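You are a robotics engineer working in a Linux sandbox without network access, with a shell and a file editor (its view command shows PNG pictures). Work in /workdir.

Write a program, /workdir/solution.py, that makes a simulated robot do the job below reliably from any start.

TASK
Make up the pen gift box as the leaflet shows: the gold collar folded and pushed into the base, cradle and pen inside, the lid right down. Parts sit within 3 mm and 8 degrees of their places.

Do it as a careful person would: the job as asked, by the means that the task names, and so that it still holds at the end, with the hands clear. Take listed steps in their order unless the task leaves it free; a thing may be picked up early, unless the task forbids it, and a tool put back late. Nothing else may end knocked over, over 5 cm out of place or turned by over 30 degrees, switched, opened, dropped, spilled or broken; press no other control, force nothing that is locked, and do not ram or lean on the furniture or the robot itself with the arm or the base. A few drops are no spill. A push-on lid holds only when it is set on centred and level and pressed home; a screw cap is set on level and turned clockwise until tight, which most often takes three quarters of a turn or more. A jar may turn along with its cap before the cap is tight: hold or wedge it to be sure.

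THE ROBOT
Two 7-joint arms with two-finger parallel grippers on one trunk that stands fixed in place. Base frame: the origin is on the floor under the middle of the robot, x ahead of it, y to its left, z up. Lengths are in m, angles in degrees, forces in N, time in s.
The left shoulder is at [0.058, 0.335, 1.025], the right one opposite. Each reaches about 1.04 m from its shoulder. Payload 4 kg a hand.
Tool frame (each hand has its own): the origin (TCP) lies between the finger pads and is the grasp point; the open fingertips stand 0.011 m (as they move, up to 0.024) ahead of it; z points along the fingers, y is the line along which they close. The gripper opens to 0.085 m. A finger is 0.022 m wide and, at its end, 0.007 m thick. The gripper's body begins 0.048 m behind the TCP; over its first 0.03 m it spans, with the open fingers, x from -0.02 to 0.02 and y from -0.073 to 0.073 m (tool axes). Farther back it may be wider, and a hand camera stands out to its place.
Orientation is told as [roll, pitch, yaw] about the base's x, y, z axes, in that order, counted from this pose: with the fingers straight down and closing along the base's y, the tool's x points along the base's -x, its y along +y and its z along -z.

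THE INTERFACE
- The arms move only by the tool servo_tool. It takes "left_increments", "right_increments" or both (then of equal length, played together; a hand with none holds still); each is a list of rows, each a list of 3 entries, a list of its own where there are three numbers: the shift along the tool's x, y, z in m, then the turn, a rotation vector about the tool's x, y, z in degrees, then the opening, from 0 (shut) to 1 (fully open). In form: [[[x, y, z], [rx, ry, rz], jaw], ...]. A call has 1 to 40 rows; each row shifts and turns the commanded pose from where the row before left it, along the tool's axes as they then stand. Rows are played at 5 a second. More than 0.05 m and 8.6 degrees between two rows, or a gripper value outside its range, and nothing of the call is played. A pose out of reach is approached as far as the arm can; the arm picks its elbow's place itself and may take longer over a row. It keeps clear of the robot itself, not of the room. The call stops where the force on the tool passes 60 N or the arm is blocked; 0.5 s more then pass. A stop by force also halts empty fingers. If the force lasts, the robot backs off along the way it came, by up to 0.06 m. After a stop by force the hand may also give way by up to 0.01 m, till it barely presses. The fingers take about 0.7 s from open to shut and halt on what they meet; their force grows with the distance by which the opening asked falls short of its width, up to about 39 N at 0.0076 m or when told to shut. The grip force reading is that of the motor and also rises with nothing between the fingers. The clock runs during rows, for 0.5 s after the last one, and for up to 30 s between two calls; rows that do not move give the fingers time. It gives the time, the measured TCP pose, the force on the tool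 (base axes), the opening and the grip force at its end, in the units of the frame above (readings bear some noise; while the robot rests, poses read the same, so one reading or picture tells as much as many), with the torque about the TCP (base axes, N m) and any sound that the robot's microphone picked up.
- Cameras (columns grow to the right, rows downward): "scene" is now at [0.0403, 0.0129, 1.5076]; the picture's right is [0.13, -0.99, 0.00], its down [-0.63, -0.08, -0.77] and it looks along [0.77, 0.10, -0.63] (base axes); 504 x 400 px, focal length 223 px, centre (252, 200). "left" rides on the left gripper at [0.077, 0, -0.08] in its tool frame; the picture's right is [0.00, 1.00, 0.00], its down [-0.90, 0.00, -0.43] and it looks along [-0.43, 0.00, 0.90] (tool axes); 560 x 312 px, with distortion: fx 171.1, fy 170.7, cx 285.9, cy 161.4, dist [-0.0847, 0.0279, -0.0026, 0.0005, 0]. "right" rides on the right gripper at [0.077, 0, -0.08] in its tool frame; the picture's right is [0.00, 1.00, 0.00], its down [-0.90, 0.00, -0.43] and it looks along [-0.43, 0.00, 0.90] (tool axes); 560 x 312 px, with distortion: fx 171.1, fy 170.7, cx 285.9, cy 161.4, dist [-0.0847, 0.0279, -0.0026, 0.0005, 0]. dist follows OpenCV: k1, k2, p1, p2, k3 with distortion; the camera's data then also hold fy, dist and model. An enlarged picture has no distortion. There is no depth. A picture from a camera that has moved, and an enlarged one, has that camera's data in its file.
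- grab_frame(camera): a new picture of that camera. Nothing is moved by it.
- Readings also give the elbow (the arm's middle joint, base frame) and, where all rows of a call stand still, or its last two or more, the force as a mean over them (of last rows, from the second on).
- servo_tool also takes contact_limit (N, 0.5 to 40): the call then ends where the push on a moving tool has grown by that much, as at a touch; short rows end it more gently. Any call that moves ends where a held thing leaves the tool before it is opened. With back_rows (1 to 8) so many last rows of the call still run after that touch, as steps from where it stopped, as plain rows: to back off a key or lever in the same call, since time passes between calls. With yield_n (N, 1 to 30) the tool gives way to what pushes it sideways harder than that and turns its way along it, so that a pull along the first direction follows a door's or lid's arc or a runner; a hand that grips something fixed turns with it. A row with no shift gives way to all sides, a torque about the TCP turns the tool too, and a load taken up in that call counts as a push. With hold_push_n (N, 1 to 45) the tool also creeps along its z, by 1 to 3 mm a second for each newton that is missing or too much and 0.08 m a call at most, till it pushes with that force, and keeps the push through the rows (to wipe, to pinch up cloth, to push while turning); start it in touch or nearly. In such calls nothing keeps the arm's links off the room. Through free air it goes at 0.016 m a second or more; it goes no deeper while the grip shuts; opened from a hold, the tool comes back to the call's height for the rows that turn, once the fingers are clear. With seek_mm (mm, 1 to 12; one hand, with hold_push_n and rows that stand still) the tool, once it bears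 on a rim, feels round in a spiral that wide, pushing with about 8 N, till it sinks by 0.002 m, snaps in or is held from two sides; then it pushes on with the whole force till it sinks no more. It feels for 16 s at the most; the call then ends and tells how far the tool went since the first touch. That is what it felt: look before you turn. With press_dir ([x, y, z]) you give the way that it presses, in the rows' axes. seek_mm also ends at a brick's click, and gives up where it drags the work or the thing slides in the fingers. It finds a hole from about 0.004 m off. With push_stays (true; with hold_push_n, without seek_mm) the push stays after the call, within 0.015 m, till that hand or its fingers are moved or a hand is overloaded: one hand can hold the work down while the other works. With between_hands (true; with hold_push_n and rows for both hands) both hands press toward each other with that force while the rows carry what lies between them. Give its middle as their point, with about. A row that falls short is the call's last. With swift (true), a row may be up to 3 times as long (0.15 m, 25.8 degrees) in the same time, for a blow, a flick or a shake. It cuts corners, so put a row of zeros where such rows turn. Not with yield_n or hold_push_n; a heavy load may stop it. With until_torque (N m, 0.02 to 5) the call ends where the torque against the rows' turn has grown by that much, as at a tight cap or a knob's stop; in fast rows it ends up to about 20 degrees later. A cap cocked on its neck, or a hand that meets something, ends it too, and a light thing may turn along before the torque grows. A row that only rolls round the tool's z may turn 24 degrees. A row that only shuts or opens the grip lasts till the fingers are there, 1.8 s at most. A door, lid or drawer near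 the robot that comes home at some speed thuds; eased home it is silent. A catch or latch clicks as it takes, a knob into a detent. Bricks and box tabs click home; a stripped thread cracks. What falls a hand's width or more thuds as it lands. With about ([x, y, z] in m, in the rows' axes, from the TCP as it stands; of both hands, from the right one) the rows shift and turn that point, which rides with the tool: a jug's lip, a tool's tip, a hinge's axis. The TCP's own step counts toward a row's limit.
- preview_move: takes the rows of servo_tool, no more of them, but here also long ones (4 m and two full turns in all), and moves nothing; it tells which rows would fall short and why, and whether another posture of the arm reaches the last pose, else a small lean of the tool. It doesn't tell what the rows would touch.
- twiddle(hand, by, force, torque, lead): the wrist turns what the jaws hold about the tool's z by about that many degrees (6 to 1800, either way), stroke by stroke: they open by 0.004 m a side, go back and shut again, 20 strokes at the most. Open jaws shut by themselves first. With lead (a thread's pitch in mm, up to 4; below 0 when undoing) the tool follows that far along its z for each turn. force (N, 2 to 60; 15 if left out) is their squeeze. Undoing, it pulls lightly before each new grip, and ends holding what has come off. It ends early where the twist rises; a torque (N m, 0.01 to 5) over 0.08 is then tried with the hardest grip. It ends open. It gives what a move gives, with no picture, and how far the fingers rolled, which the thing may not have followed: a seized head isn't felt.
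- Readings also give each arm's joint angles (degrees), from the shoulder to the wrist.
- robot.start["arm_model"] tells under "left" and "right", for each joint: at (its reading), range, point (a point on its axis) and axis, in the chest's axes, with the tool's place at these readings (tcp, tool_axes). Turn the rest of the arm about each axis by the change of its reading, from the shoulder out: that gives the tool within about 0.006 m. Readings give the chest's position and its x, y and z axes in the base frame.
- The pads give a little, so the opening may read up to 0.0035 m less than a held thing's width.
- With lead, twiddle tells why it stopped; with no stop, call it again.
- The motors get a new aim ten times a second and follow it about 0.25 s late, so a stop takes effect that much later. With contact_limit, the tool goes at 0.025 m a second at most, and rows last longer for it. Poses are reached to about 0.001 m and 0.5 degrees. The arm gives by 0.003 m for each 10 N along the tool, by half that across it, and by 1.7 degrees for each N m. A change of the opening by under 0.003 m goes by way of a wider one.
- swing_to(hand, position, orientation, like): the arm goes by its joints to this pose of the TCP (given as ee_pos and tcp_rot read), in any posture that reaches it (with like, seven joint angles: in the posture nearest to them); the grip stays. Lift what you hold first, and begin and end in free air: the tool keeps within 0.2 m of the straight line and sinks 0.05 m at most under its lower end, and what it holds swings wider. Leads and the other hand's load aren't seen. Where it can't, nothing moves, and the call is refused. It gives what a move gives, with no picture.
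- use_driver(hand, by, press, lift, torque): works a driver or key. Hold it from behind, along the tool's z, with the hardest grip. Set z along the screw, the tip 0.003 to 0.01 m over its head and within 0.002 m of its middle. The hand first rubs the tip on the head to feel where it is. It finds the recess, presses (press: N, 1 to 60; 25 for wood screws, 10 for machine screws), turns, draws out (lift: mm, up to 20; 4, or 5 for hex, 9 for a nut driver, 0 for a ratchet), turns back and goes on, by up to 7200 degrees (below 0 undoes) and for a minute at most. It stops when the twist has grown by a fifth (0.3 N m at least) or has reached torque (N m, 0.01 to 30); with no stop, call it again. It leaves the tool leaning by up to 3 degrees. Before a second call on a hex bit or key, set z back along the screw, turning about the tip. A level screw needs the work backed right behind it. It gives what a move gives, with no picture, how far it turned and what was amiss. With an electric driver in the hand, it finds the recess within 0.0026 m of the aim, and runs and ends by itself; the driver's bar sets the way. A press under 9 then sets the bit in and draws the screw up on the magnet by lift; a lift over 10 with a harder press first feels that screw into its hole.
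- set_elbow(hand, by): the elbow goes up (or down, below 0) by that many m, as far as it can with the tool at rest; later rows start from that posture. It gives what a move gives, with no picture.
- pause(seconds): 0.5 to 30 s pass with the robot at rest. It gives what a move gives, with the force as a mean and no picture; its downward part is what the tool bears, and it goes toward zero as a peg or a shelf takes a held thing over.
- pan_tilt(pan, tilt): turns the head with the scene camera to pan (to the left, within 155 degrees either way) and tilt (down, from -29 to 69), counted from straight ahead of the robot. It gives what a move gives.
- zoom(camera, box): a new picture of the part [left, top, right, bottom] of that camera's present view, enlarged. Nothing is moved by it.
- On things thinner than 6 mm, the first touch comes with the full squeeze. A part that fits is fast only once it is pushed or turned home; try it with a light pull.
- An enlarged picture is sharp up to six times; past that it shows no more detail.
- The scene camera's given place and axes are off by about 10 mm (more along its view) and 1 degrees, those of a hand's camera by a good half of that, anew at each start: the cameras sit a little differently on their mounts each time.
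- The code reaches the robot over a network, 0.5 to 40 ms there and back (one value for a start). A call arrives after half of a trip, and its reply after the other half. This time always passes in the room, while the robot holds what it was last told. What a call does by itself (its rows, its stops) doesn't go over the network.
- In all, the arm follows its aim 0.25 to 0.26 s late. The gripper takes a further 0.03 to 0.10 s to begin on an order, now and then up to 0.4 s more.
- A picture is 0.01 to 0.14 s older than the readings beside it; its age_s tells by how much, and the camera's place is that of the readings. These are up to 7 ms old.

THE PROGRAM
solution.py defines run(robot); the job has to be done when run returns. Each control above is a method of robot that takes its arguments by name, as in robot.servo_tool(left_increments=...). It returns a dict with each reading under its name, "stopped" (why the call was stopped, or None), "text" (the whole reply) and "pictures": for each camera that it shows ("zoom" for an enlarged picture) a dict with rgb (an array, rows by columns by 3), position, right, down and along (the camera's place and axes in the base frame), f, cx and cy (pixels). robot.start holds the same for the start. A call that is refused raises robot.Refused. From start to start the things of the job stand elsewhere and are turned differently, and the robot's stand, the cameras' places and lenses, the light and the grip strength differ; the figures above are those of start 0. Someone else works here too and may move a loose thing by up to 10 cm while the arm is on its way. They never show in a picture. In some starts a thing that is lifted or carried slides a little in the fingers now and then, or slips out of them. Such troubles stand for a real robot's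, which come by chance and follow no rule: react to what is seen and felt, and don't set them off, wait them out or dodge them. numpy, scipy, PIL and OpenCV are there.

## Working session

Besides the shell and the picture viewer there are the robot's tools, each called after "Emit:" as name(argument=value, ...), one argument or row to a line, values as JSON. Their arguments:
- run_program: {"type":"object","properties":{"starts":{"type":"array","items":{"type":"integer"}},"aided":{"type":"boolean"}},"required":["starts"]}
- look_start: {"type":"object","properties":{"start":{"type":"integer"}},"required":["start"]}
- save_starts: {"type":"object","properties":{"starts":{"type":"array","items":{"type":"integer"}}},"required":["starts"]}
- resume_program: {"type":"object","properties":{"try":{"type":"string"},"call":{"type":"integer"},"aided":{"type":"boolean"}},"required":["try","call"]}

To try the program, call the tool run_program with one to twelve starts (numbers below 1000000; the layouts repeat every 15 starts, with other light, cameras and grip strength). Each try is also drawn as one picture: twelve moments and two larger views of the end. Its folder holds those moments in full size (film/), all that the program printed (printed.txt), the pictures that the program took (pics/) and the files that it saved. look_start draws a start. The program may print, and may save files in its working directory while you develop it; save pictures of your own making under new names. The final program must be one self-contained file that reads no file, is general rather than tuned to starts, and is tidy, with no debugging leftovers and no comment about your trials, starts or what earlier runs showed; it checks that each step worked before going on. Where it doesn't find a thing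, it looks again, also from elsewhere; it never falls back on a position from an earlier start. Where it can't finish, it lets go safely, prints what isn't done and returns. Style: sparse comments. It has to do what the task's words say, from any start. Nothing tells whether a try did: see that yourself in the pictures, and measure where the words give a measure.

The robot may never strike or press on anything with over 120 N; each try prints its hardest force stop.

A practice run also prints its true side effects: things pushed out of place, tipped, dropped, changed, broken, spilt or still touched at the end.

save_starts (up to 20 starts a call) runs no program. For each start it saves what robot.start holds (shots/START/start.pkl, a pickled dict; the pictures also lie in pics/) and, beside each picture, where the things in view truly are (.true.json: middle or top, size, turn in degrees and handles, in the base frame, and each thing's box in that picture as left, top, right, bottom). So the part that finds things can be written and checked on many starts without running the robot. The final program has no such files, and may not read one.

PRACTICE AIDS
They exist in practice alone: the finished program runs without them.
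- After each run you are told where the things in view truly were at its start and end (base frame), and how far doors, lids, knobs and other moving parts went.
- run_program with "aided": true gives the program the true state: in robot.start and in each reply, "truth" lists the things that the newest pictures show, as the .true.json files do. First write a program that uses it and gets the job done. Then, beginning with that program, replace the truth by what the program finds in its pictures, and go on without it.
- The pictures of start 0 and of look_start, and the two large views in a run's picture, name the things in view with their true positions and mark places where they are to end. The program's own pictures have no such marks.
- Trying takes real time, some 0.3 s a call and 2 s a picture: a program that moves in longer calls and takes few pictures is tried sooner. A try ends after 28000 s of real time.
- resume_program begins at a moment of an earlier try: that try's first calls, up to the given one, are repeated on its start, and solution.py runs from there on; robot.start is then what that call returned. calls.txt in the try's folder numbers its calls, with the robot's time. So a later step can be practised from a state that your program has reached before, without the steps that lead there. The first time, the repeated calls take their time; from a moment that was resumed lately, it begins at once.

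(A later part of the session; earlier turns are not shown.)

View /tmp/t.png

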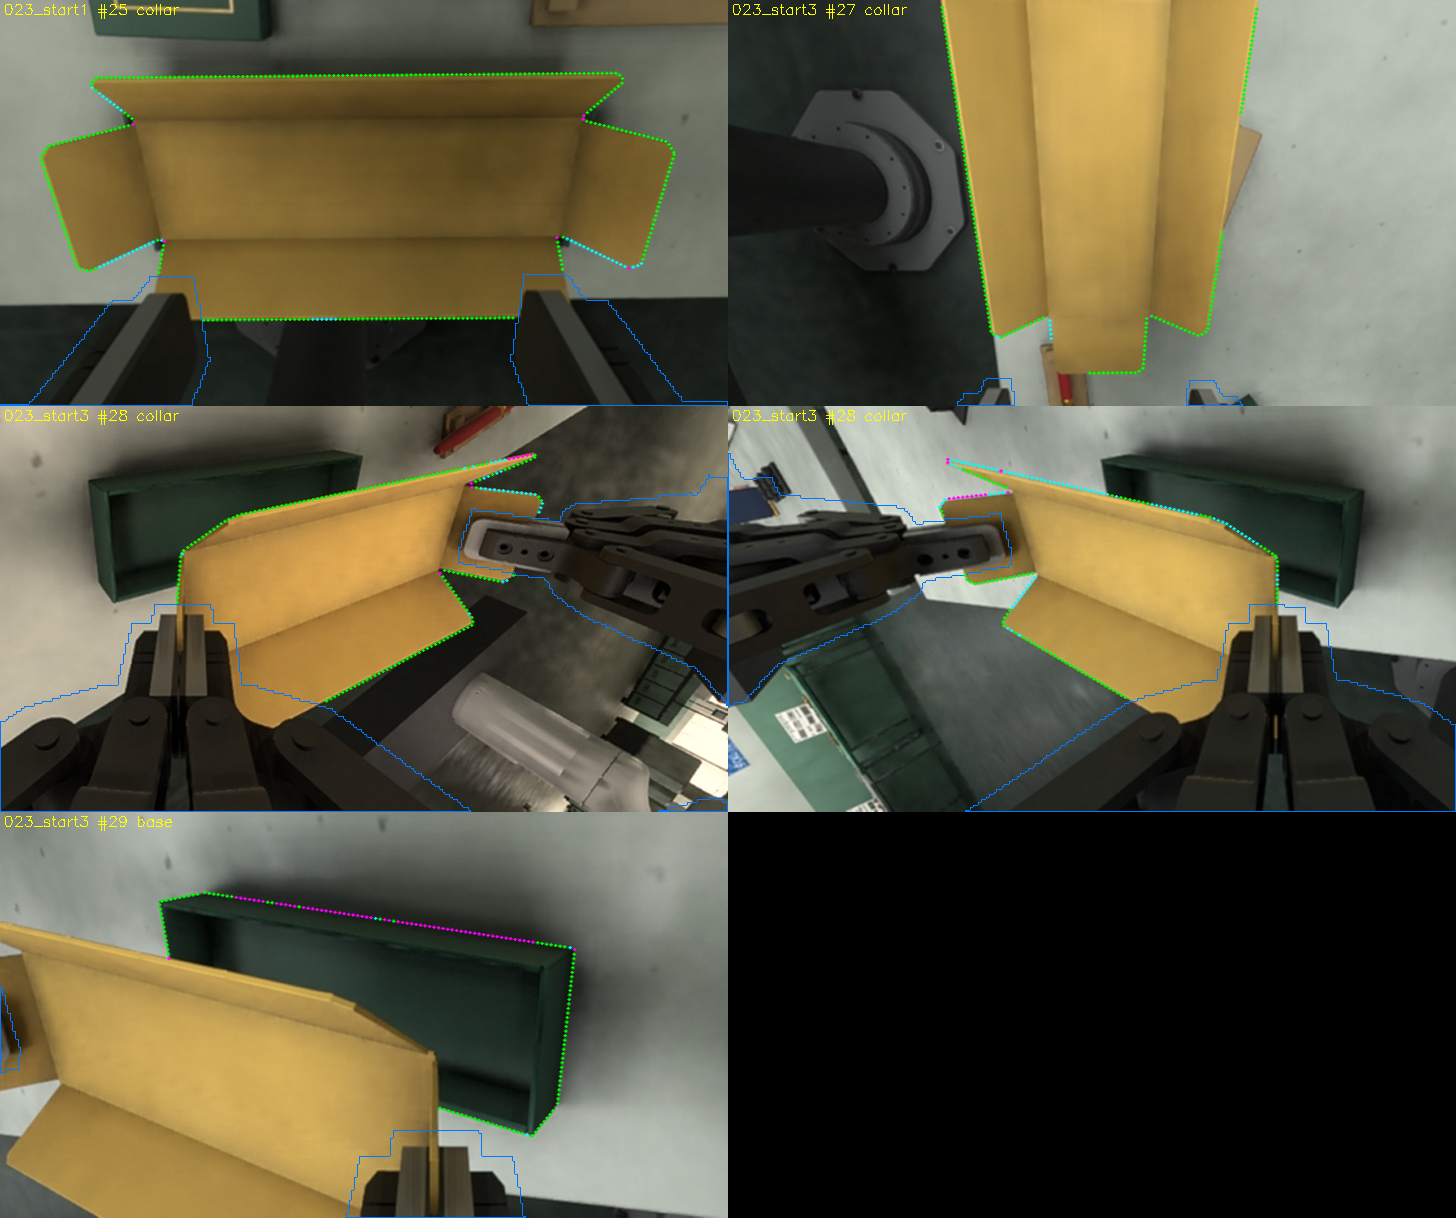

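```bash
cd /workdir; wc -l dev/src/*.py; cat dev/src/00* dev/src/10_geom.py dev/src/20_arm.py
```

```text
   69 dev/src/10_geom.py
  219 dev/src/20_arm.py
  181 dev/src/30_shapes.py
  238 dev/src/40_vision.py
  348 dev/src/50_bench.py
  374 dev/src/60_job.py
   75 dev/src/90_debug.py
 1504 total
"""Makes up the pen gift box: collar folded into the base, cradle and pen inside, lid on."""
from collections import namedtuple
from contextlib import suppress
from itertools import product

import cv2
import numpy as np
from scipy.spatial import ConvexHull
from scipy.spatial.transform import Rotation

X, Y, Z = np.eye(3)
OPEN = 0.085
CAMERA_AT = np.array([0.077, 0.0, -0.08])
CAMERA_AXES = np.array([[0.0, 1.0, 0.0], [-0.902, 0.0, -0.431], [-0.431, 0.0, 0.902]]).T


class Setback(Exception):
    """A step did not work out; the table has to be looked at again."""


def unit(v):
    return np.asarray(v, float) / np.linalg.norm(v)


def cos(degrees):
    return np.cos(np.radians(degrees))


def sin(degrees):
    return np.sin(np.radians(degrees))


def wrap(degrees, period=360):
    return (degrees + period / 2) % period - period / 2


def heading(degrees):
    return np.array([cos(degrees), sin(degrees), 0.0])


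def bearing(v):
    return np.degrees(np.arctan2(v[1], v[0]))


def spin(degrees):
    """Rotation matrix of a rotation vector in degrees."""
    return cv2.Rodrigues(np.radians(np.asarray(degrees, float)))[0]


def turn_of(R):
    return Rotation.from_matrix(R).as_rotvec(degrees=True)


def frame(z, x):
    z = unit(z)
    x = unit(x - z * (z @ x))
    return np.c_[x, np.cross(z, x), z]


def downward(azimuth, tilt=0.0):
    """Tool pointing down, camera toward the azimuth, fingers leaning that way by the tilt."""
    return frame(heading(azimuth) * sin(tilt) - Z * cos(tilt), heading(azimuth))


def fingertip(gap):
    """How far the fingertips stand ahead of the TCP at an opening."""
    return np.interp(gap, [0, 0.02, 0.04, 0.058, 0.072, OPEN], [0.0237, 0.0235, 0.022, 0.0188, 0.015, 0.011])


class Chain:
    """Kinematics of one arm, with the last joint unlimited."""

    def __init__(self, model, chest):
        self.zero = np.radians(model['at'])
        self.low, self.high = np.radians(model['range']).T
        self.low[6], self.high[6] = -np.inf, np.inf
        self.points = np.array(model['point']) + chest
        self.axes = np.array([unit(a) for a in model['axis']])
        self.tcp, self.tool = np.array(model['tcp']) + chest, np.array(model['tool_axes']).T

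    def forward(self, q):
        R, t, points, axes = np.eye(3), np.zeros(3), [], []
        turns = Rotation.from_rotvec(self.axes * (q - self.zero)[:, None]).as_matrix()
        for point, axis, turn in zip(self.points, self.axes, turns):
            points.append(R @ point + t)
            axes.append(R @ axis)
            t, R = t + R @ (point - turn @ point), R @ turn
        return R @ self.tcp + t, R @ self.tool, np.array(points), np.array(axes)

    def inverse(self, p, R, q):
        for _ in range(25):
            at, tool, points, axes = self.forward(q)
            error = np.r_[p - at, 0.3 * np.radians(turn_of(R @ tool.T))]
            if np.linalg.norm(error) < 0.002:
                break
            J = np.r_[np.cross(axes, at - points).T, 0.3 * axes.T]
            for _ in range(2):
                step = J.T @ np.linalg.solve(J @ J.T + 1e-4 * np.eye(6), error)
                J[:, (q + step > self.high) | (q + step < self.low)] = 0
            q = np.clip(q + step * 0.3 / max(0.3, np.abs(step).max()), self.low, self.high)
        return q


class Arm:
    """One arm. p, R and gap are its commanded position, axes and opening; load is what it holds, in the tool frame."""
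    WRIST, REACH, FOLDED = 0.3095, 0.722, 0.27

    def __init__(self, rig, name):
        self.rig, self.name = rig, name
        self.side = 1 if name == 'left' else -1
        self.chain = Chain(rig.now['arm_model'][name], np.array(rig.now['chest position']))
        self.shoulder = self.chain.points[1]
        self.gap, self.load = OPEN, None
        self.sync()

    def read(self, key):
        return np.array(self.rig.now[f'{self.name}_{key}'], float)

    @property
    def pos(self):
        return self.read('ee_pos')

    @property
    def axes(self):
        return Rotation.from_euler('xyz', self.read('tcp_rot'), degrees=True).as_matrix() @ np.diag([-1.0, 1.0, -1.0])

    @property
    def width(self):
        return float(self.read('width'))

    @property
    def force(self):
        return self.read('ft_force')

    @property
    def carried(self):
        return self.load.carried_by(self.pos, self.axes)

    def carry(self, thing):
        self.load = thing.seen_from(self.pos, self.axes)

    def sync(self):
        self.p, self.R = self.pos, self.axes

    def body(self, whole):
        """Convex parts of the gripper, or of the whole arm, where they now are."""
        p, R = self.pos, self.axes
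        parts = [p + points @ R.T for points in gripper_shape(self.width)]
        if whole:
            joints = [self.shoulder, self.read('elbow'), p - self.WRIST * R[:, 2], p - 0.13 * R[:, 2]]
            ball = np.array([0.064 * unit(way) for way in product((-1, 0, 1), repeat=3) if any(way)])
            parts += [np.r_[a + ball, b + ball] for a, b in zip(joints, joints[1:])]
            parts.append(p + block((0.02, 0.105), 0.05, (-0.125, -0.068)) @ R.T)
        return parts

    def spare_reach(self, p, R):
        span = np.linalg.norm(p - self.WRIST * R[:, 2] - self.shoulder)
        return min(self.REACH - span, span - self.FOLDED)

    def within_reach(self, p, R):
        """The position moved level toward the shoulder until the arm reaches it."""
        inward = p - self.WRIST * R[:, 2] - self.shoulder
        level = np.hypot(*inward[:2])
        most = np.sqrt(max(self.REACH ** 2 - inward[2] ** 2, 0.1))
        return p - unit(inward * [1, 1, 0]) * max(0.0, level - most)

    def rows(self, poses):
        rows, (p, R) = [], (self.p, self.R)
        for p1, R1, gap in poses:
            rows.append([(R.T @ (p1 - p)).tolist(), turn_of(R.T @ R1).tolist(), float(np.clip(gap / OPEN, 0, 1))])
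            p, R = p1, R1
        return rows

    def line(self, p=None, R=None, gap=None, step=0.04, rows=1):
        """Poses along a straight move from the commanded pose."""
        shift = np.zeros(3) if p is None else p - self.p
        turn = np.zeros(3) if R is None else turn_of(R @ self.R.T)
        widen = 0.0 if gap is None else gap - self.gap
        n = int(np.ceil(max(rows, np.linalg.norm(shift) / step - 1e-6, np.linalg.norm(turn) / 8)))
        return [(self.p + shift * t, spin(turn * t) @ self.R, self.gap + widen * t) for t in np.arange(1, n + 1) / n]

    def move(self, p=None, R=None, gap=None, step=0.04, rows=1):
        self.rig.play({self: self.line(p, R, gap, step, rows)})

    def lower(self, p, force, beyond=0.0):
        """Goes down to p and a way beyond, until it bears with the force; gives how far over p it ends."""
        free, end = self.force[2], p - Z * beyond
        if self.rig.play({self: self.line(end, step=0.003 if force < 5 else 0.002)}, contact_limit=force):
            while self.p[2] > end[2] + 1e-6 and self.force[2] - free < min(force, 5):
                self.move(np.r_[p[:2], max(end[2], self.p[2] - 0.002)])
        return self.pos[2] - p[2]

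    def settle(self, tolerance=0.0006, tries=3):
        """Makes up for the arm's own error at the commanded pose."""
        p, R = self.p, self.R
        for _ in range(tries):
            if np.linalg.norm(self.pos - p) < tolerance and np.linalg.norm(turn_of(self.axes @ R.T)) < 0.35:
                break
            self.sync()
            self.move(p, R, rows=2)

    def sweep(self, p, R):
        """Poses to p, R that turn about the vertical the way round that the wrist allows."""
        x, y, z, w = Rotation.from_matrix(R @ self.R.T).as_quat()
        yaw = wrap(2 * np.degrees(np.arctan2(z, w)))
        lean = turn_of(spin(-yaw * Z) @ R @ self.R.T)

        def pose(t, yaw):
            axes = spin(yaw * t * Z) @ spin(lean * t) @ self.R
            return self.within_reach(self.p + (p - self.p) * t, axes), axes, self.gap

        def wrist_strain(yaw):
            q, worst = np.radians(self.read('joint angles')), 0.0
            for t in np.linspace(0, 1, 3 + int(abs(yaw) / 30))[1:]:
                q = self.chain.inverse(*pose(t, yaw)[:2], q)
                worst = max(worst, abs(np.degrees(q[6])))
            return worst

        if wrist_strain(yaw) > 172:
            yaw = min(yaw, yaw - np.copysign(360, yaw), key=wrist_strain)
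        n = int(max(np.linalg.norm(p - self.p) / 0.035, np.hypot(yaw, np.linalg.norm(lean)) / 8)) + 1
        return [pose(t, yaw) for t in np.arange(1, n + 1) / n]

    def travel(self, p, R, gap=None):
        self.gap = self.gap if gap is None else gap
        poses = self.sweep(p, R)
        self.rig.play({self: poses + poses[-1:]})

    def raise_elbow(self, height):
        if self.read('elbow')[2] < height - 0.02:
            self.rig.call('set_elbow', hand=self.name, by=float(height - self.read('elbow')[2]))

    def unwind(self, posture):
        """Brings the joints back toward a posture that leaves them room, with the tool where it is."""
        if np.abs(self.read('joint angles') - posture).max() > 20:
            with suppress(Setback):
                self.rig.call('swing_to', hand=self.name, position=self.pos.tolist(), orientation=self.read('tcp_rot').tolist(), like=posture)
            self.sync()


class Rig:
    """The robot with its latest readings."""

    def __init__(self, robot):
        self.robot, self.now, self.still = robot, dict(robot.start), True
        self.left, self.right = self.arms = Arm(self, 'left'), Arm(self, 'right')

    def call(self, tool, **arguments):
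        try:
            reply = getattr(self.robot, tool)(**arguments)
        except self.robot.Refused as refusal:
            raise Setback(f'{tool} was refused: {refusal}')
        self.now.update(reply)
        self.still = tool in ('pause', 'zoom', 'grab_frame')
        return reply

    def rest(self):
        if not self.still:
            self.call('pause', seconds=0.5)

    def other(self, arm):
        return self.right if arm is self.left else self.left

    def play(self, ways, **options):
        """Plays equally long lists of poses, one for each arm. True if an asked-for touch ended it."""
        repeats = 0
        while all(ways.values()):
            rows = {f'{arm.name}_increments': arm.rows(way[:40]) for arm, way in ways.items()}
            reply = self.call('servo_tool', **rows, **options)
            why = reply['stopped'] or next((key for key in reply if 'out of reach' in key), None)
            for arm, way in ways.items():
                arm.p, arm.R, arm.gap = way[:40][-1]
            if not why:
                ways = {arm: way[40:] for arm, way in ways.items()}
                continue
            for arm in ways:
                arm.sync()
            if 'as much as was asked' in why:
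                return True
            repeats += 1
            if 'left the tool' not in why or any(arm.load for arm in ways) or repeats > 2:
                raise Setback(why)
            arm, way = next(iter(ways.items()))
            near = int(np.argmin([np.linalg.norm(p - arm.p) + 0.003 * np.linalg.norm(turn_of(R @ arm.R.T)) for p, R, _ in way]))
            ways = {arm: way[near:] for arm, way in ways.items()}
        return False

cat: 'dev/src/00*': No such file or directory
```

```bash
cd /workdir; cat dev/src/30_shapes.py dev/src/40_vision.py
```

```text
# Shapes are lists of convex parts (colour, corner points): x along the length, z up from the underside.
LENGTH, WIDTH, BASE_HEIGHT, LID_HEIGHT, BOARD = 0.172, 0.058, 0.024, 0.020, 0.0025
CARD, FLAP, HINGE_X, HINGE_Y, BLOCK_HEIGHT = 0.0015, 0.033, 0.0822, 0.0252, 0.012
CRADLE_LENGTH, CRADLE_WIDTH, CRADLE_HEIGHT, RIDGE = 0.161, 0.047, 0.022, 0.018
PEN_LENGTH, PEN_WIDTH = 0.138, 0.012
FLOOR = 0.003
RIM = FLOOR + CARD / 2 + FLAP
SEATS = {'cradle': FLOOR + CARD, 'pen': 0.0205, 'lid': BASE_HEIGHT}
FLAP_WAYS = [Y, -Y, X, -X]


def block(x, y, z):
    """Corners of a block; each size is a range, or one length centred on zero."""
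    return np.array(list(product(*[s if isinstance(s, tuple) else (-s / 2, s / 2) for s in (x, y, z)])))


def flap_frame(k, bend):
    """Middle of a flap's crease, and its axes: outward over the flap, along the crease, its inner face."""
    out = FLAP_WAYS[k]
    axes = frame(Z * cos(bend) - out * sin(bend), out * cos(bend) + Z * sin(bend))
    return out * (HINGE_Y if k < 2 else HINGE_X) + Z * CARD / 2, axes


def collar_shape(bends):
    parts = [('card', block(2 * HINGE_X, 2 * HINGE_Y, (0, CARD)))]
    for k, bend in enumerate(bends):
        half, cut = (HINGE_X if k < 2 else HINGE_Y) - 0.0012, 0.003
        corners = [(0, half), (FLAP - cut, half), (FLAP, half - cut)]
        points = np.array([[a, b * s, c * CARD / 2] for a, b in corners for s in (1, -1) for c in (1, -1)])
        crease, axes = flap_frame(k, bend)
        parts.append(('card', crease + points @ axes.T))
    return parts


def base_shape(_):
    parts = [('green', block(LENGTH, WIDTH, (0, BOARD)))]
    for s in (1, -1):
        parts.append(('green', block(LENGTH, (s * (WIDTH / 2 - BOARD), s * WIDTH / 2), (0, BASE_HEIGHT))))
        parts.append(('green', block((s * (LENGTH / 2 - BOARD), s * LENGTH / 2), WIDTH, (0, BASE_HEIGHT))))
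    return parts


def box_shape(form):
    """The base with the collar in it; the form holds the four bends and how far the collar stands proud."""
    return base_shape(()) + [(colour, points + Z * (FLOOR + form[4])) for colour, points in collar_shape(form[:4])]


def closed_shape(form):
    """The box with its lid on; the form holds how far the lid stands proud."""
    return [('lid', block(LENGTH, WIDTH, (0, BASE_HEIGHT + LID_HEIGHT + form[0])))]


def lid_shape(_):
    return [('lid', block(LENGTH, WIDTH, (0, LID_HEIGHT)))]


def cradle_shape(_):
    ends = [('black', block((s * 0.071, s * 0.076), RIDGE, (0, CRADLE_HEIGHT))) for s in (1, -1)]
    return [('black', block(CRADLE_LENGTH, CRADLE_WIDTH, (0, 0.002))), ('black', block(0.152, RIDGE, (0, 0.019)))] + ends


def pen_shape(_):
    rings = [(PEN_LENGTH / 2, 0.003), (0.063, 0.0046), (0.055, 0.0053), (0.04, 0.0058)]
    return [('pen', np.array([[s * x, r * cos(a), PEN_WIDTH / 2 + r * sin(a)]
                              for x, r in rings for s in (1, -1) for a in range(0, 360, 30)]))]


def rest_shape(_):
    posts = [('wood', block((s * 0.032, s * 0.042), 0.028, (0, 0.01))) for s in (1, -1)]
    return [('wood', block(0.09, 0.04, (0, 0.004)))] + posts


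def support_shape(_):
    return [('wood', block(0.14, 0.04, (0, BLOCK_HEIGHT)))]


def gripper_shape(gap):
    """The gripper in its tool frame, a little oversized."""
    inner, tip = gap / 2 - 0.001, fingertip(gap) + 0.0015
    parts = [block(0.07, 0.09, (-0.085, -0.068)), block(0.04, 0.05, (-0.07, -0.047))]
    for s in (1, -1):
        parts.append(block(0.025, (s * inner, s * (inner + 0.0095)), (tip - 0.042, tip)))
        parts.append(block(0.02, (s * inner, s * (inner + 0.016)), (tip - 0.044, tip - 0.006)))
        parts.append(np.r_[block(0.032, (s * inner, s * (inner + 0.017)), (tip - 0.05, tip - 0.039)),
                           block(0.032, (s * inner, s * (inner + 0.033)), (tip - 0.056, tip - 0.046)),
                           block(0.042, (s * 0.008, s * (0.068 + gap / 12)), (-0.085, -0.075))])
    return parts


def finger_points(gap):
    """Points on the fingers, in the tool frame, that may meet things beside the one they grip."""
    profile = [(0.011, 0, 0), (0.011, 0.007, 0), (0.008, 0.014, 0.006), (0.008, 0.014, 0.022), (0.015, 0.017, 0.041), (0.015, 0.031, 0.048)]
    return np.array([[x * a, s * (gap / 2 + y), fingertip(gap) - back] for x, y, back in profile for a in (-1, 0, 1) for s in (1, -1)])


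# grip: the width between the fingers; low: the fingertips' height over the underside; play: that of the form.
Kind = namedtuple('Kind', 'shape colours length width height grip low form play', defaults=(0, 0, (), ()))
KINDS = {
    'collar': Kind(collar_shape, ['gold'], 0.18, 0.11, CARD, 0.047, 0, [0] * 4, [3] * 4),
    'base': Kind(base_shape, ['green'], LENGTH, WIDTH, BASE_HEIGHT, WIDTH, 0.005),
    'box': Kind(box_shape, ['green', 'gold', 'black', 'red'], LENGTH, WIDTH, RIM, WIDTH, 0.005, [88.3] * 4 + [0], [0.7] * 4 + [0.0003]),
    'closed': Kind(closed_shape, ['lid', 'gold'], LENGTH, WIDTH, BASE_HEIGHT + LID_HEIGHT, WIDTH, 0.005, [0], [0.004]),
    'lid': Kind(lid_shape, ['lid'], LENGTH, WIDTH, LID_HEIGHT, WIDTH, 0.004),
    'cradle': Kind(cradle_shape, ['black'], CRADLE_LENGTH, CRADLE_WIDTH, CRADLE_HEIGHT, RIDGE, 0.008),
    'pen': Kind(pen_shape, ['red'], PEN_LENGTH, PEN_WIDTH, PEN_WIDTH, PEN_WIDTH, -0.0005),
    'rest': Kind(rest_shape, ['wood'], 0.09, 0.04, 0.008),
    'support': Kind(support_shape, ['wood'], 0.14, 0.04, BLOCK_HEIGHT),
}


class Thing:
    """A kind of thing at a pose. form holds the shape's own figures, such as the collar's bends."""

    def __init__(self, name, p, R, form=None):
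        self.name, self.kind, self.p, self.R = name, KINDS[name], np.array(p, float), R
        self.form = np.array(self.kind.form if form is None else form, float)

    @property
    def yaw(self):
        return bearing(self.R[:, 0])

    def at(self, local):
        return self.p + np.asarray(local, float) @ self.R.T

    def parts(self):
        return [(colour, self.at(points)) for colour, points in self.kind.shape(self.form)]

    def points(self):
        return np.vstack([points for _, points in self.parts()])

    def spread(self, share=1.0):
        """Points all over the underside, or over a middle share of its length."""
        return self.at([[x * self.kind.length / 2, y * self.kind.width / 2, 0] for x in np.linspace(-share, share, 11) for y in (-1, 0, 1)])

    def placed(self, p, R):
        return Thing(self.name, p, R, self.form)

    def nudged(self, by):
        """Shifted and turned along its own axes, and with its form changed by any further figures."""
        by = np.r_[by, np.zeros(6 + len(self.form))]
        return Thing(self.name, self.at(by[:3]), self.R @ spin(by[3:6]), self.form + by[6:6 + len(self.form)])

    def flap(self, k, bend=None):
        crease, axes = flap_frame(k, self.form[k] if bend is None else bend)
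        return self.at(crease), self.R @ axes

    def facing(self, way):
        """The same thing, described with its x axis toward the way."""
        if self.R[:, 0] @ way >= 0:
            return self
        form = np.r_[self.form[[1, 0, 3, 2]], self.form[4:]] if len(self.form) > 3 else self.form
        return Thing(self.name, self.p, self.R @ spin(180 * Z), form)

    def seen_from(self, p, R):
        return self.placed(R.T @ (self.p - p), R.T @ self.R)

    def carried_by(self, p, R):
        return self.placed(p + R @ self.p, R @ self.R)

    def squeezed(self, p, R):
        """The thing in the tool frame once the fingers at p, R have centred and squared it."""
        load, pads = self.seen_from(p, R), Z * (fingertip(self.kind.grip) - 0.008)
        y = Y * np.sign(load.R[1, 1])
        x = unit(load.R[:, 0] * [1, 0, 1])
        axes = np.c_[x, y, np.cross(x, y)]
        return self.placed(pads - axes @ ((pads - load.p) @ load.R * [1, 0, 1]), axes)

    def hand_for(self, goal):
        """The tool pose that brings this thing, given in the tool frame, to the goal."""
        R = goal.R @ self.R.T
        return goal.p - R @ self.p, R

    def clearance(self, points):
        """How far the nearest of the points stays beside or over the thing."""
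        local = (points - self.p) @ self.R
        solids = [corners for _, corners in self.kind.shape(self.form)]
        if self.name in ('base', 'box'):
            solids = [np.vstack(solids)]
        return min(np.c_[local - corners.max(0), (corners.min(0) - local)[:, :2]].max(1).min() for corners in solids)


TONES = {'lid': 'green', 'pen': 'card', 'wood': 'card'}
Solid = namedtuple('Solid', 'name tone planes')


def solids(name, parts):
    return [Solid(name, TONES.get(colour, colour), ConvexHull(points).equations) for colour, points in parts]


class Camera:
    """What has been learnt about a camera: the table's colour in it, and how it sits off its given place."""

    def __init__(self, name):
        self.name, self.white, self.offset = name, None, np.zeros(6)


class View:
    """An undistorted picture, sorted into the colours of the parts, with the solids known to be about."""

    def __init__(self, camera, picture, about):
        self.camera, self.about = camera, about
        self.origin = np.array(picture['position'], float)
        self.axes = np.array([picture['right'], picture['down'], picture['along']], float).T
        self.f, self.centre = picture['f'], np.array([picture['cx'], picture['cy']]) - 0.5
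        self.rgb = np.array(picture['rgb'], np.float32)
        self.size = np.array(self.rgb.shape[1::-1])
        if camera.white is None:
            bright = self.rgb.max(2)
            grey = (self.rgb.min(2) > 0.68 * bright) & (bright > 0.55 * np.percentile(bright, 90))
            camera.white = np.median(self.rgb[grey], 0)
        tone = np.log((cv2.GaussianBlur(self.rgb, (0, 0), 0.7) + 4) / (camera.white + 4))
        rg, gb, level = tone[..., 0] - tone[..., 1], tone[..., 1] - tone[..., 2], np.exp(tone.max(2))

        def over(value, limit, soft=0.08):
            return np.clip(0.5 + (value - limit) / soft, 0, 1).astype(np.float32)

        self.maps = {
            'gold': over(gb, 0.40) * over(rg, 0.05) * over(-rg, -0.55),
            'card': over(gb, 0.22) * over(rg, 0.04) * over(-rg, -0.55),
            'wood': over(rg, 0.12) * over(-rg, -0.36) * over(gb, 0.15) * over(-gb, -0.42),
            'green': over(-rg, 0.15),
            'black': over(-level, -0.55) * over(rg - gb, 0.04, 0.06) * over(-rg, -0.2),
            'red': over(rg, 0.5),
            'table': over(-np.hypot(rg, gb), -0.1) * over(level, 0.52),
        }
        self.maps['pen'] = np.maximum(self.maps['red'], self.maps['gold'])
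        self.maps['lid'] = cv2.morphologyEx(self.maps['green'], cv2.MORPH_CLOSE, np.ones((5, 5)))

    def pose(self, extra=0.0):
        offset = self.camera.offset + extra
        return self.origin + self.axes @ offset[:3], self.axes @ spin(offset[3:])

    def project(self, points, extra=0.0):
        origin, axes = self.pose(extra)
        local = (points - origin) @ axes
        return local[..., :2] / np.maximum(local[..., 2:], 0.01) * self.f + self.centre

    def rays(self, pixels, extra=0.0):
        origin, axes = self.pose(extra)
        return origin, np.c_[(pixels - self.centre) / self.f, np.ones(len(pixels))] @ axes.T

    def shows(self, pixels, margin=0.0):
        return np.all((pixels >= margin) & (pixels <= self.size - 1 - margin), axis=-1)

    def sample(self, image, pixels):
        return cv2.remap(image, pixels.astype(np.float32), None, cv2.INTER_LINEAR, borderMode=cv2.BORDER_REPLICATE)

    def others(self, name):
        return [solid for solid in self.about if solid.name != name]

    def first_hit(self, among, pixels, extra=0.0):
        """Which of the solids shows at each pixel (-1 for none), and how squarely it is seen there."""
        origin, rays = self.rays(pixels, extra)
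        nearest, depth, facing = np.full(len(rays), -1), np.full(len(rays), np.inf), np.ones(len(rays))
        for k, (_, _, planes) in enumerate(among):
            slope, height = rays @ planes[:, :3].T, planes[:, :3] @ origin + planes[:, 3]
            with np.errstate(divide='ignore', invalid='ignore'):
                t = -height / slope
            entries = np.where(slope < 0, t, -np.inf)
            enter, leave = entries.max(1), np.where(slope > 0, t, np.inf).min(1)
            hit = (enter < leave) & (enter > 0) & (enter < depth)
            nearest[hit], depth[hit], facing[hit] = k, enter[hit], -slope[hit, entries[hit].argmax(1)]
        return nearest, facing

    def hidden(self, pixels):
        """Whether pixels lie outside the picture or on the robot."""
        robot = [solid for solid in self.about if solid.name == 'robot']
        return ~self.shows(pixels) | (self.first_hit(robot, pixels.reshape(-1, 2))[0] >= 0).reshape(pixels.shape[:-1])


def outline(view, name, parts, extra):
    """Points on the visible colour borders: corner indices, share between them, outward normal, part."""
    first, rows = 0, []
    for k, (_, points) in enumerate(parts):
        pixels = np.clip(view.project(points, extra), -3000, 3000)
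        a = cv2.convexHull(pixels.astype(np.float32), returnPoints=False).ravel()
        b = np.roll(a, -1)
        edge = pixels[b] - pixels[a]
        length = np.linalg.norm(edge, axis=1) + 1e-9
        along = np.arange(1.0, length.sum(), 3.5)
        i = np.searchsorted(np.cumsum(length), along)
        t = 1 - (np.cumsum(length)[i] - along) / length[i]
        normal = edge[i, ::-1] * [1, -1] / length[i, None]
        rows.append(np.c_[first + a[i], first + b[i], t, normal, np.full(len(i), k), pixels[a[i]] + t[:, None] * edge[i]])
        first += len(points)
    rows = np.vstack(rows)
    rows = rows[view.shows(rows[:, 6:], 4)]
    normal, part, pixels = rows[:, 3:5], rows[:, 5].astype(int), rows[:, 6:]
    everything = solids(name, parts) + view.others(name)
    tones = np.array([solid.tone for solid in everything] + ['table'])
    probes = np.vstack([pixels + off * normal for off in (-0.3, -2.0, -4.0, -6.5, 0.5, 2.5)])
    hits, facing = (found.reshape(6, -1) for found in view.first_hit(everything, probes, extra))
    own, inside, outside = tones[part], tones[hits[2:4]], tones[hits[4:]]
    broad = (tones[hits[1]] == own) & ((inside == own) | (inside == 'table')).all(0)
    glancing = (own == 'green') & (facing[0] < 0.17)
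    return rows[(hits[0] == part) & broad & ~glancing & ((outside != own) & (outside != 'robot')).all(0)]


def borders(view, colour, pixels, normal, reach):
    """How far along each normal the colour really ends (nan where it does not)."""
    steps = np.arange(-reach - 4, reach + 4.1, 0.5)
    lines = pixels[:, None] + steps[:, None] * normal[:, None]
    share = np.cumsum(view.sample(view.maps[colour], lines), 1)
    middle = np.arange(8, len(steps) - 8)
    drop = (share[:, middle - 1] - share[:, middle - 6] - share[:, middle + 5] + share[:, middle]) / 5
    drop[~view.shows(lines[:, middle], 2)] = 0
    best = np.argmax(drop - 0.25 * np.abs(steps[middle]) / reach, 1)
    each = np.arange(len(pixels))
    near = middle[best][:, None] + np.arange(-6, 7)
    rgb = view.sample(view.rgb, lines)[each[:, None], near]
    beyond = rgb[:, -3:].mean(1) + 1
    contrast = rgb[:, :3].mean(1) - beyond
    if colour == 'card':  # its cut edges are lit brightly, so only the hue tells where it ends
        contrast -= beyond * ((contrast * beyond).sum(1) / (beyond * beyond).sum(1))[:, None]
    level = np.einsum('nsc,nc->ns', rgb, contrast)
    fall = np.maximum(level[:, :-2] - level[:, 2:], 0)
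    fall = np.maximum(fall - 0.4 * fall.max(1, keepdims=True), 0) + 1e-9
    where = (fall * steps[near][:, 1:-1]).sum(1) / fall.sum(1)
    return np.where((drop[each, best] > 0.55) & (np.linalg.norm(contrast, axis=1) > 12), where, np.nan)


def fit(views, thing, play, reach=0.012, cameras=()):
    """Fits a thing's outline to views, within its play (m, degrees), along with the offsets of some cameras.

    The result carries match, the share of its outline that was found.
    """
    n = len(play)
    mount = {True: [0.012] * 3 + [1.2] * 3, False: [0.007] * 3 + [0.8] * 3}
    play = np.maximum(np.concatenate([play] + [mount[camera.name == 'scene'] for camera in cameras]), 1e-9)
    theta = np.zeros(len(play))

    def extra(view, theta):
        return theta[n:].reshape(-1, 6)[cameras.index(view.camera)] if view.camera in cameras else 0.0

    def shape(theta):
        return thing.nudged(theta[:n]).parts()

    def corners(theta):
        points = np.vstack([points for _, points in shape(theta)])
        return [view.project(points, extra(view, theta)) for view in views]

    def across(marks, pixels):
        return np.concatenate([np.einsum('nc,nc->n', uv[m[:, 0].astype(int)] * (1 - m[:, 2:3]) + uv[m[:, 1].astype(int)] * m[:, 2:3], m[:, 3:5])
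                               for m, uv in zip(marks, pixels)])

    for share in (1.0, 0.7, 0.4, 0.15, 0.0, 0.0):
        parts, marks, gaps, spans = shape(theta), [], [], []
        for view in views:
            span = int(np.clip(share * reach * view.f / np.linalg.norm(thing.p - view.origin), 3, 60))
            m = outline(view, thing.name, parts, extra(view, theta))
            gap = np.full(len(m), np.nan)
            for colour in {colour for colour, _ in parts}:
                own = np.array([parts[int(k)][0] == colour for k in m[:, 5]], bool)
                if own.any():
                    gap[own] = borders(view, colour, m[own, 6:], m[own, 3:5], span)
            marks.append(m)
            gaps.append(gap)
            spans.append(np.full(len(m), span))
        gap, span = np.concatenate(gaps), np.concatenate(spans)
        seen, counts = np.isfinite(gap), [len(m) for m in marks]
        trust = np.repeat([0.25 if len(views) == 1 or view.camera.name != 'scene' else 0.08 for view in views], counts)
        start = across(marks, corners(theta))
        goal = start + np.nan_to_num(gap)
        J = np.array([(across(marks, corners(theta + 1e-3 * step)) - start) / 1e-3 for step in np.diag(play)]).T
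        change = np.zeros(len(play))
        for scale in (0.8, 0.5, 0.3, 0.2, 0.2):
            miss = goal - start - J @ change
            weight = trust * seen / (1 + (miss / (scale * span)) ** 2) ** 2
            H = J.T @ (weight[:, None] * J) + np.eye(len(play))
            change += np.linalg.solve(H, J.T @ (weight * miss) - theta / play - change)
        theta += change * play
    result = thing.nudged(theta[:n])
    slack = [(0.0014 if view.camera.name == 'scene' else 0.0007) * view.f / np.linalg.norm(thing.p - view.origin) for view in views]
    hits = seen & (np.abs(goal - across(marks, corners(theta))) < np.repeat(np.maximum(slack, 1.3), counts))
    result.matches = [part.sum() / max(len(part), 15) for part in np.split(hits, np.cumsum(counts)[:-1])]
    result.match = hits.sum() / max(len(hits), 30)
    result.offsets = [camera.offset + more for camera, more in zip(cameras, theta[n:].reshape(-1, 6))]
    result.dbg = (marks, gaps, hits, thing, play[:n], reach)  #DBG
    return result


def level_grid(middle, half, cell):
    x, y = (np.arange(-h, h, cell) for h in half)
    return np.stack(np.broadcast_arrays(middle[0] + x[:, None], middle[1] + y, middle[2]), -1)


def sightings(view, colours, length, width, grid, allowed=True, count=3):
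    """The places and yaws on a level grid where a rectangle of these colours stands out best."""
    cell = grid[0, 1, 1] - grid[0, 0, 1]
    image = np.clip(sum(view.maps[colour] for colour in colours), 0, 1)
    pixels = view.project(grid)
    plan = np.where(~view.hidden(pixels) & allowed, view.sample(image, pixels), 0.25).astype(np.float32)
    reach = int((np.hypot(length, width) / 2 + 0.025) / cell)
    offsets = np.moveaxis(np.mgrid[-reach:reach + 1, -reach:reach + 1], 0, -1) * cell
    yaws, scores = np.arange(0, 180, 6), []
    for yaw in yaws:
        beyond = (np.abs(offsets @ spin(yaw * Z)[:2, :2]) - [length / 2, width / 2]).max(-1)
        inside, ring = beyond < 0, (beyond > 0.003) & (beyond < 0.018)
        kernel = inside / inside.sum() - 0.8 * ring / ring.sum()
        scores.append(cv2.filter2D(plan, -1, kernel.astype(np.float32), borderType=cv2.BORDER_REPLICATE))
    scores = np.array(scores)
    best, found = scores.max(0), []
    while len(found) < count and best.max() > 0.3:
        i, j = np.unravel_index(best.argmax(), best.shape)
        yaw = yaws[scores[:, i, j].argmax()]
        found.append((grid[i, j].copy(), yaw))
        best[(np.abs((grid - grid[i, j]) @ spin(yaw * Z))[..., :2] < [length * 0.7, width / 2 + 0.012]).all(-1)] = 0
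    return found


def top_fits(view, thing):
    """Tells the green things apart by their tops: the base is plain, the lid printed, the box lined with gold."""
    low, high = {'base': (0.88, 1), 'lid': (0.2, 0.88), 'closed': (0.2, 0.88), 'box': (0, 0.15)}.get(thing.name, (0, 1))
    pixels = view.project(thing.at(level_grid([0, 0, thing.kind.height], (0.06, 0.012), 0.002))).reshape(-1, 2)
    own = solids(thing.name, thing.parts())
    seen = view.shows(pixels) & (view.first_hit(own + view.others(thing.name), pixels)[0] < len(own))
    return seen.mean() < 0.5 or low <= view.sample(view.maps['green'], pixels[None, seen]).mean() <= high + 1e-6
```

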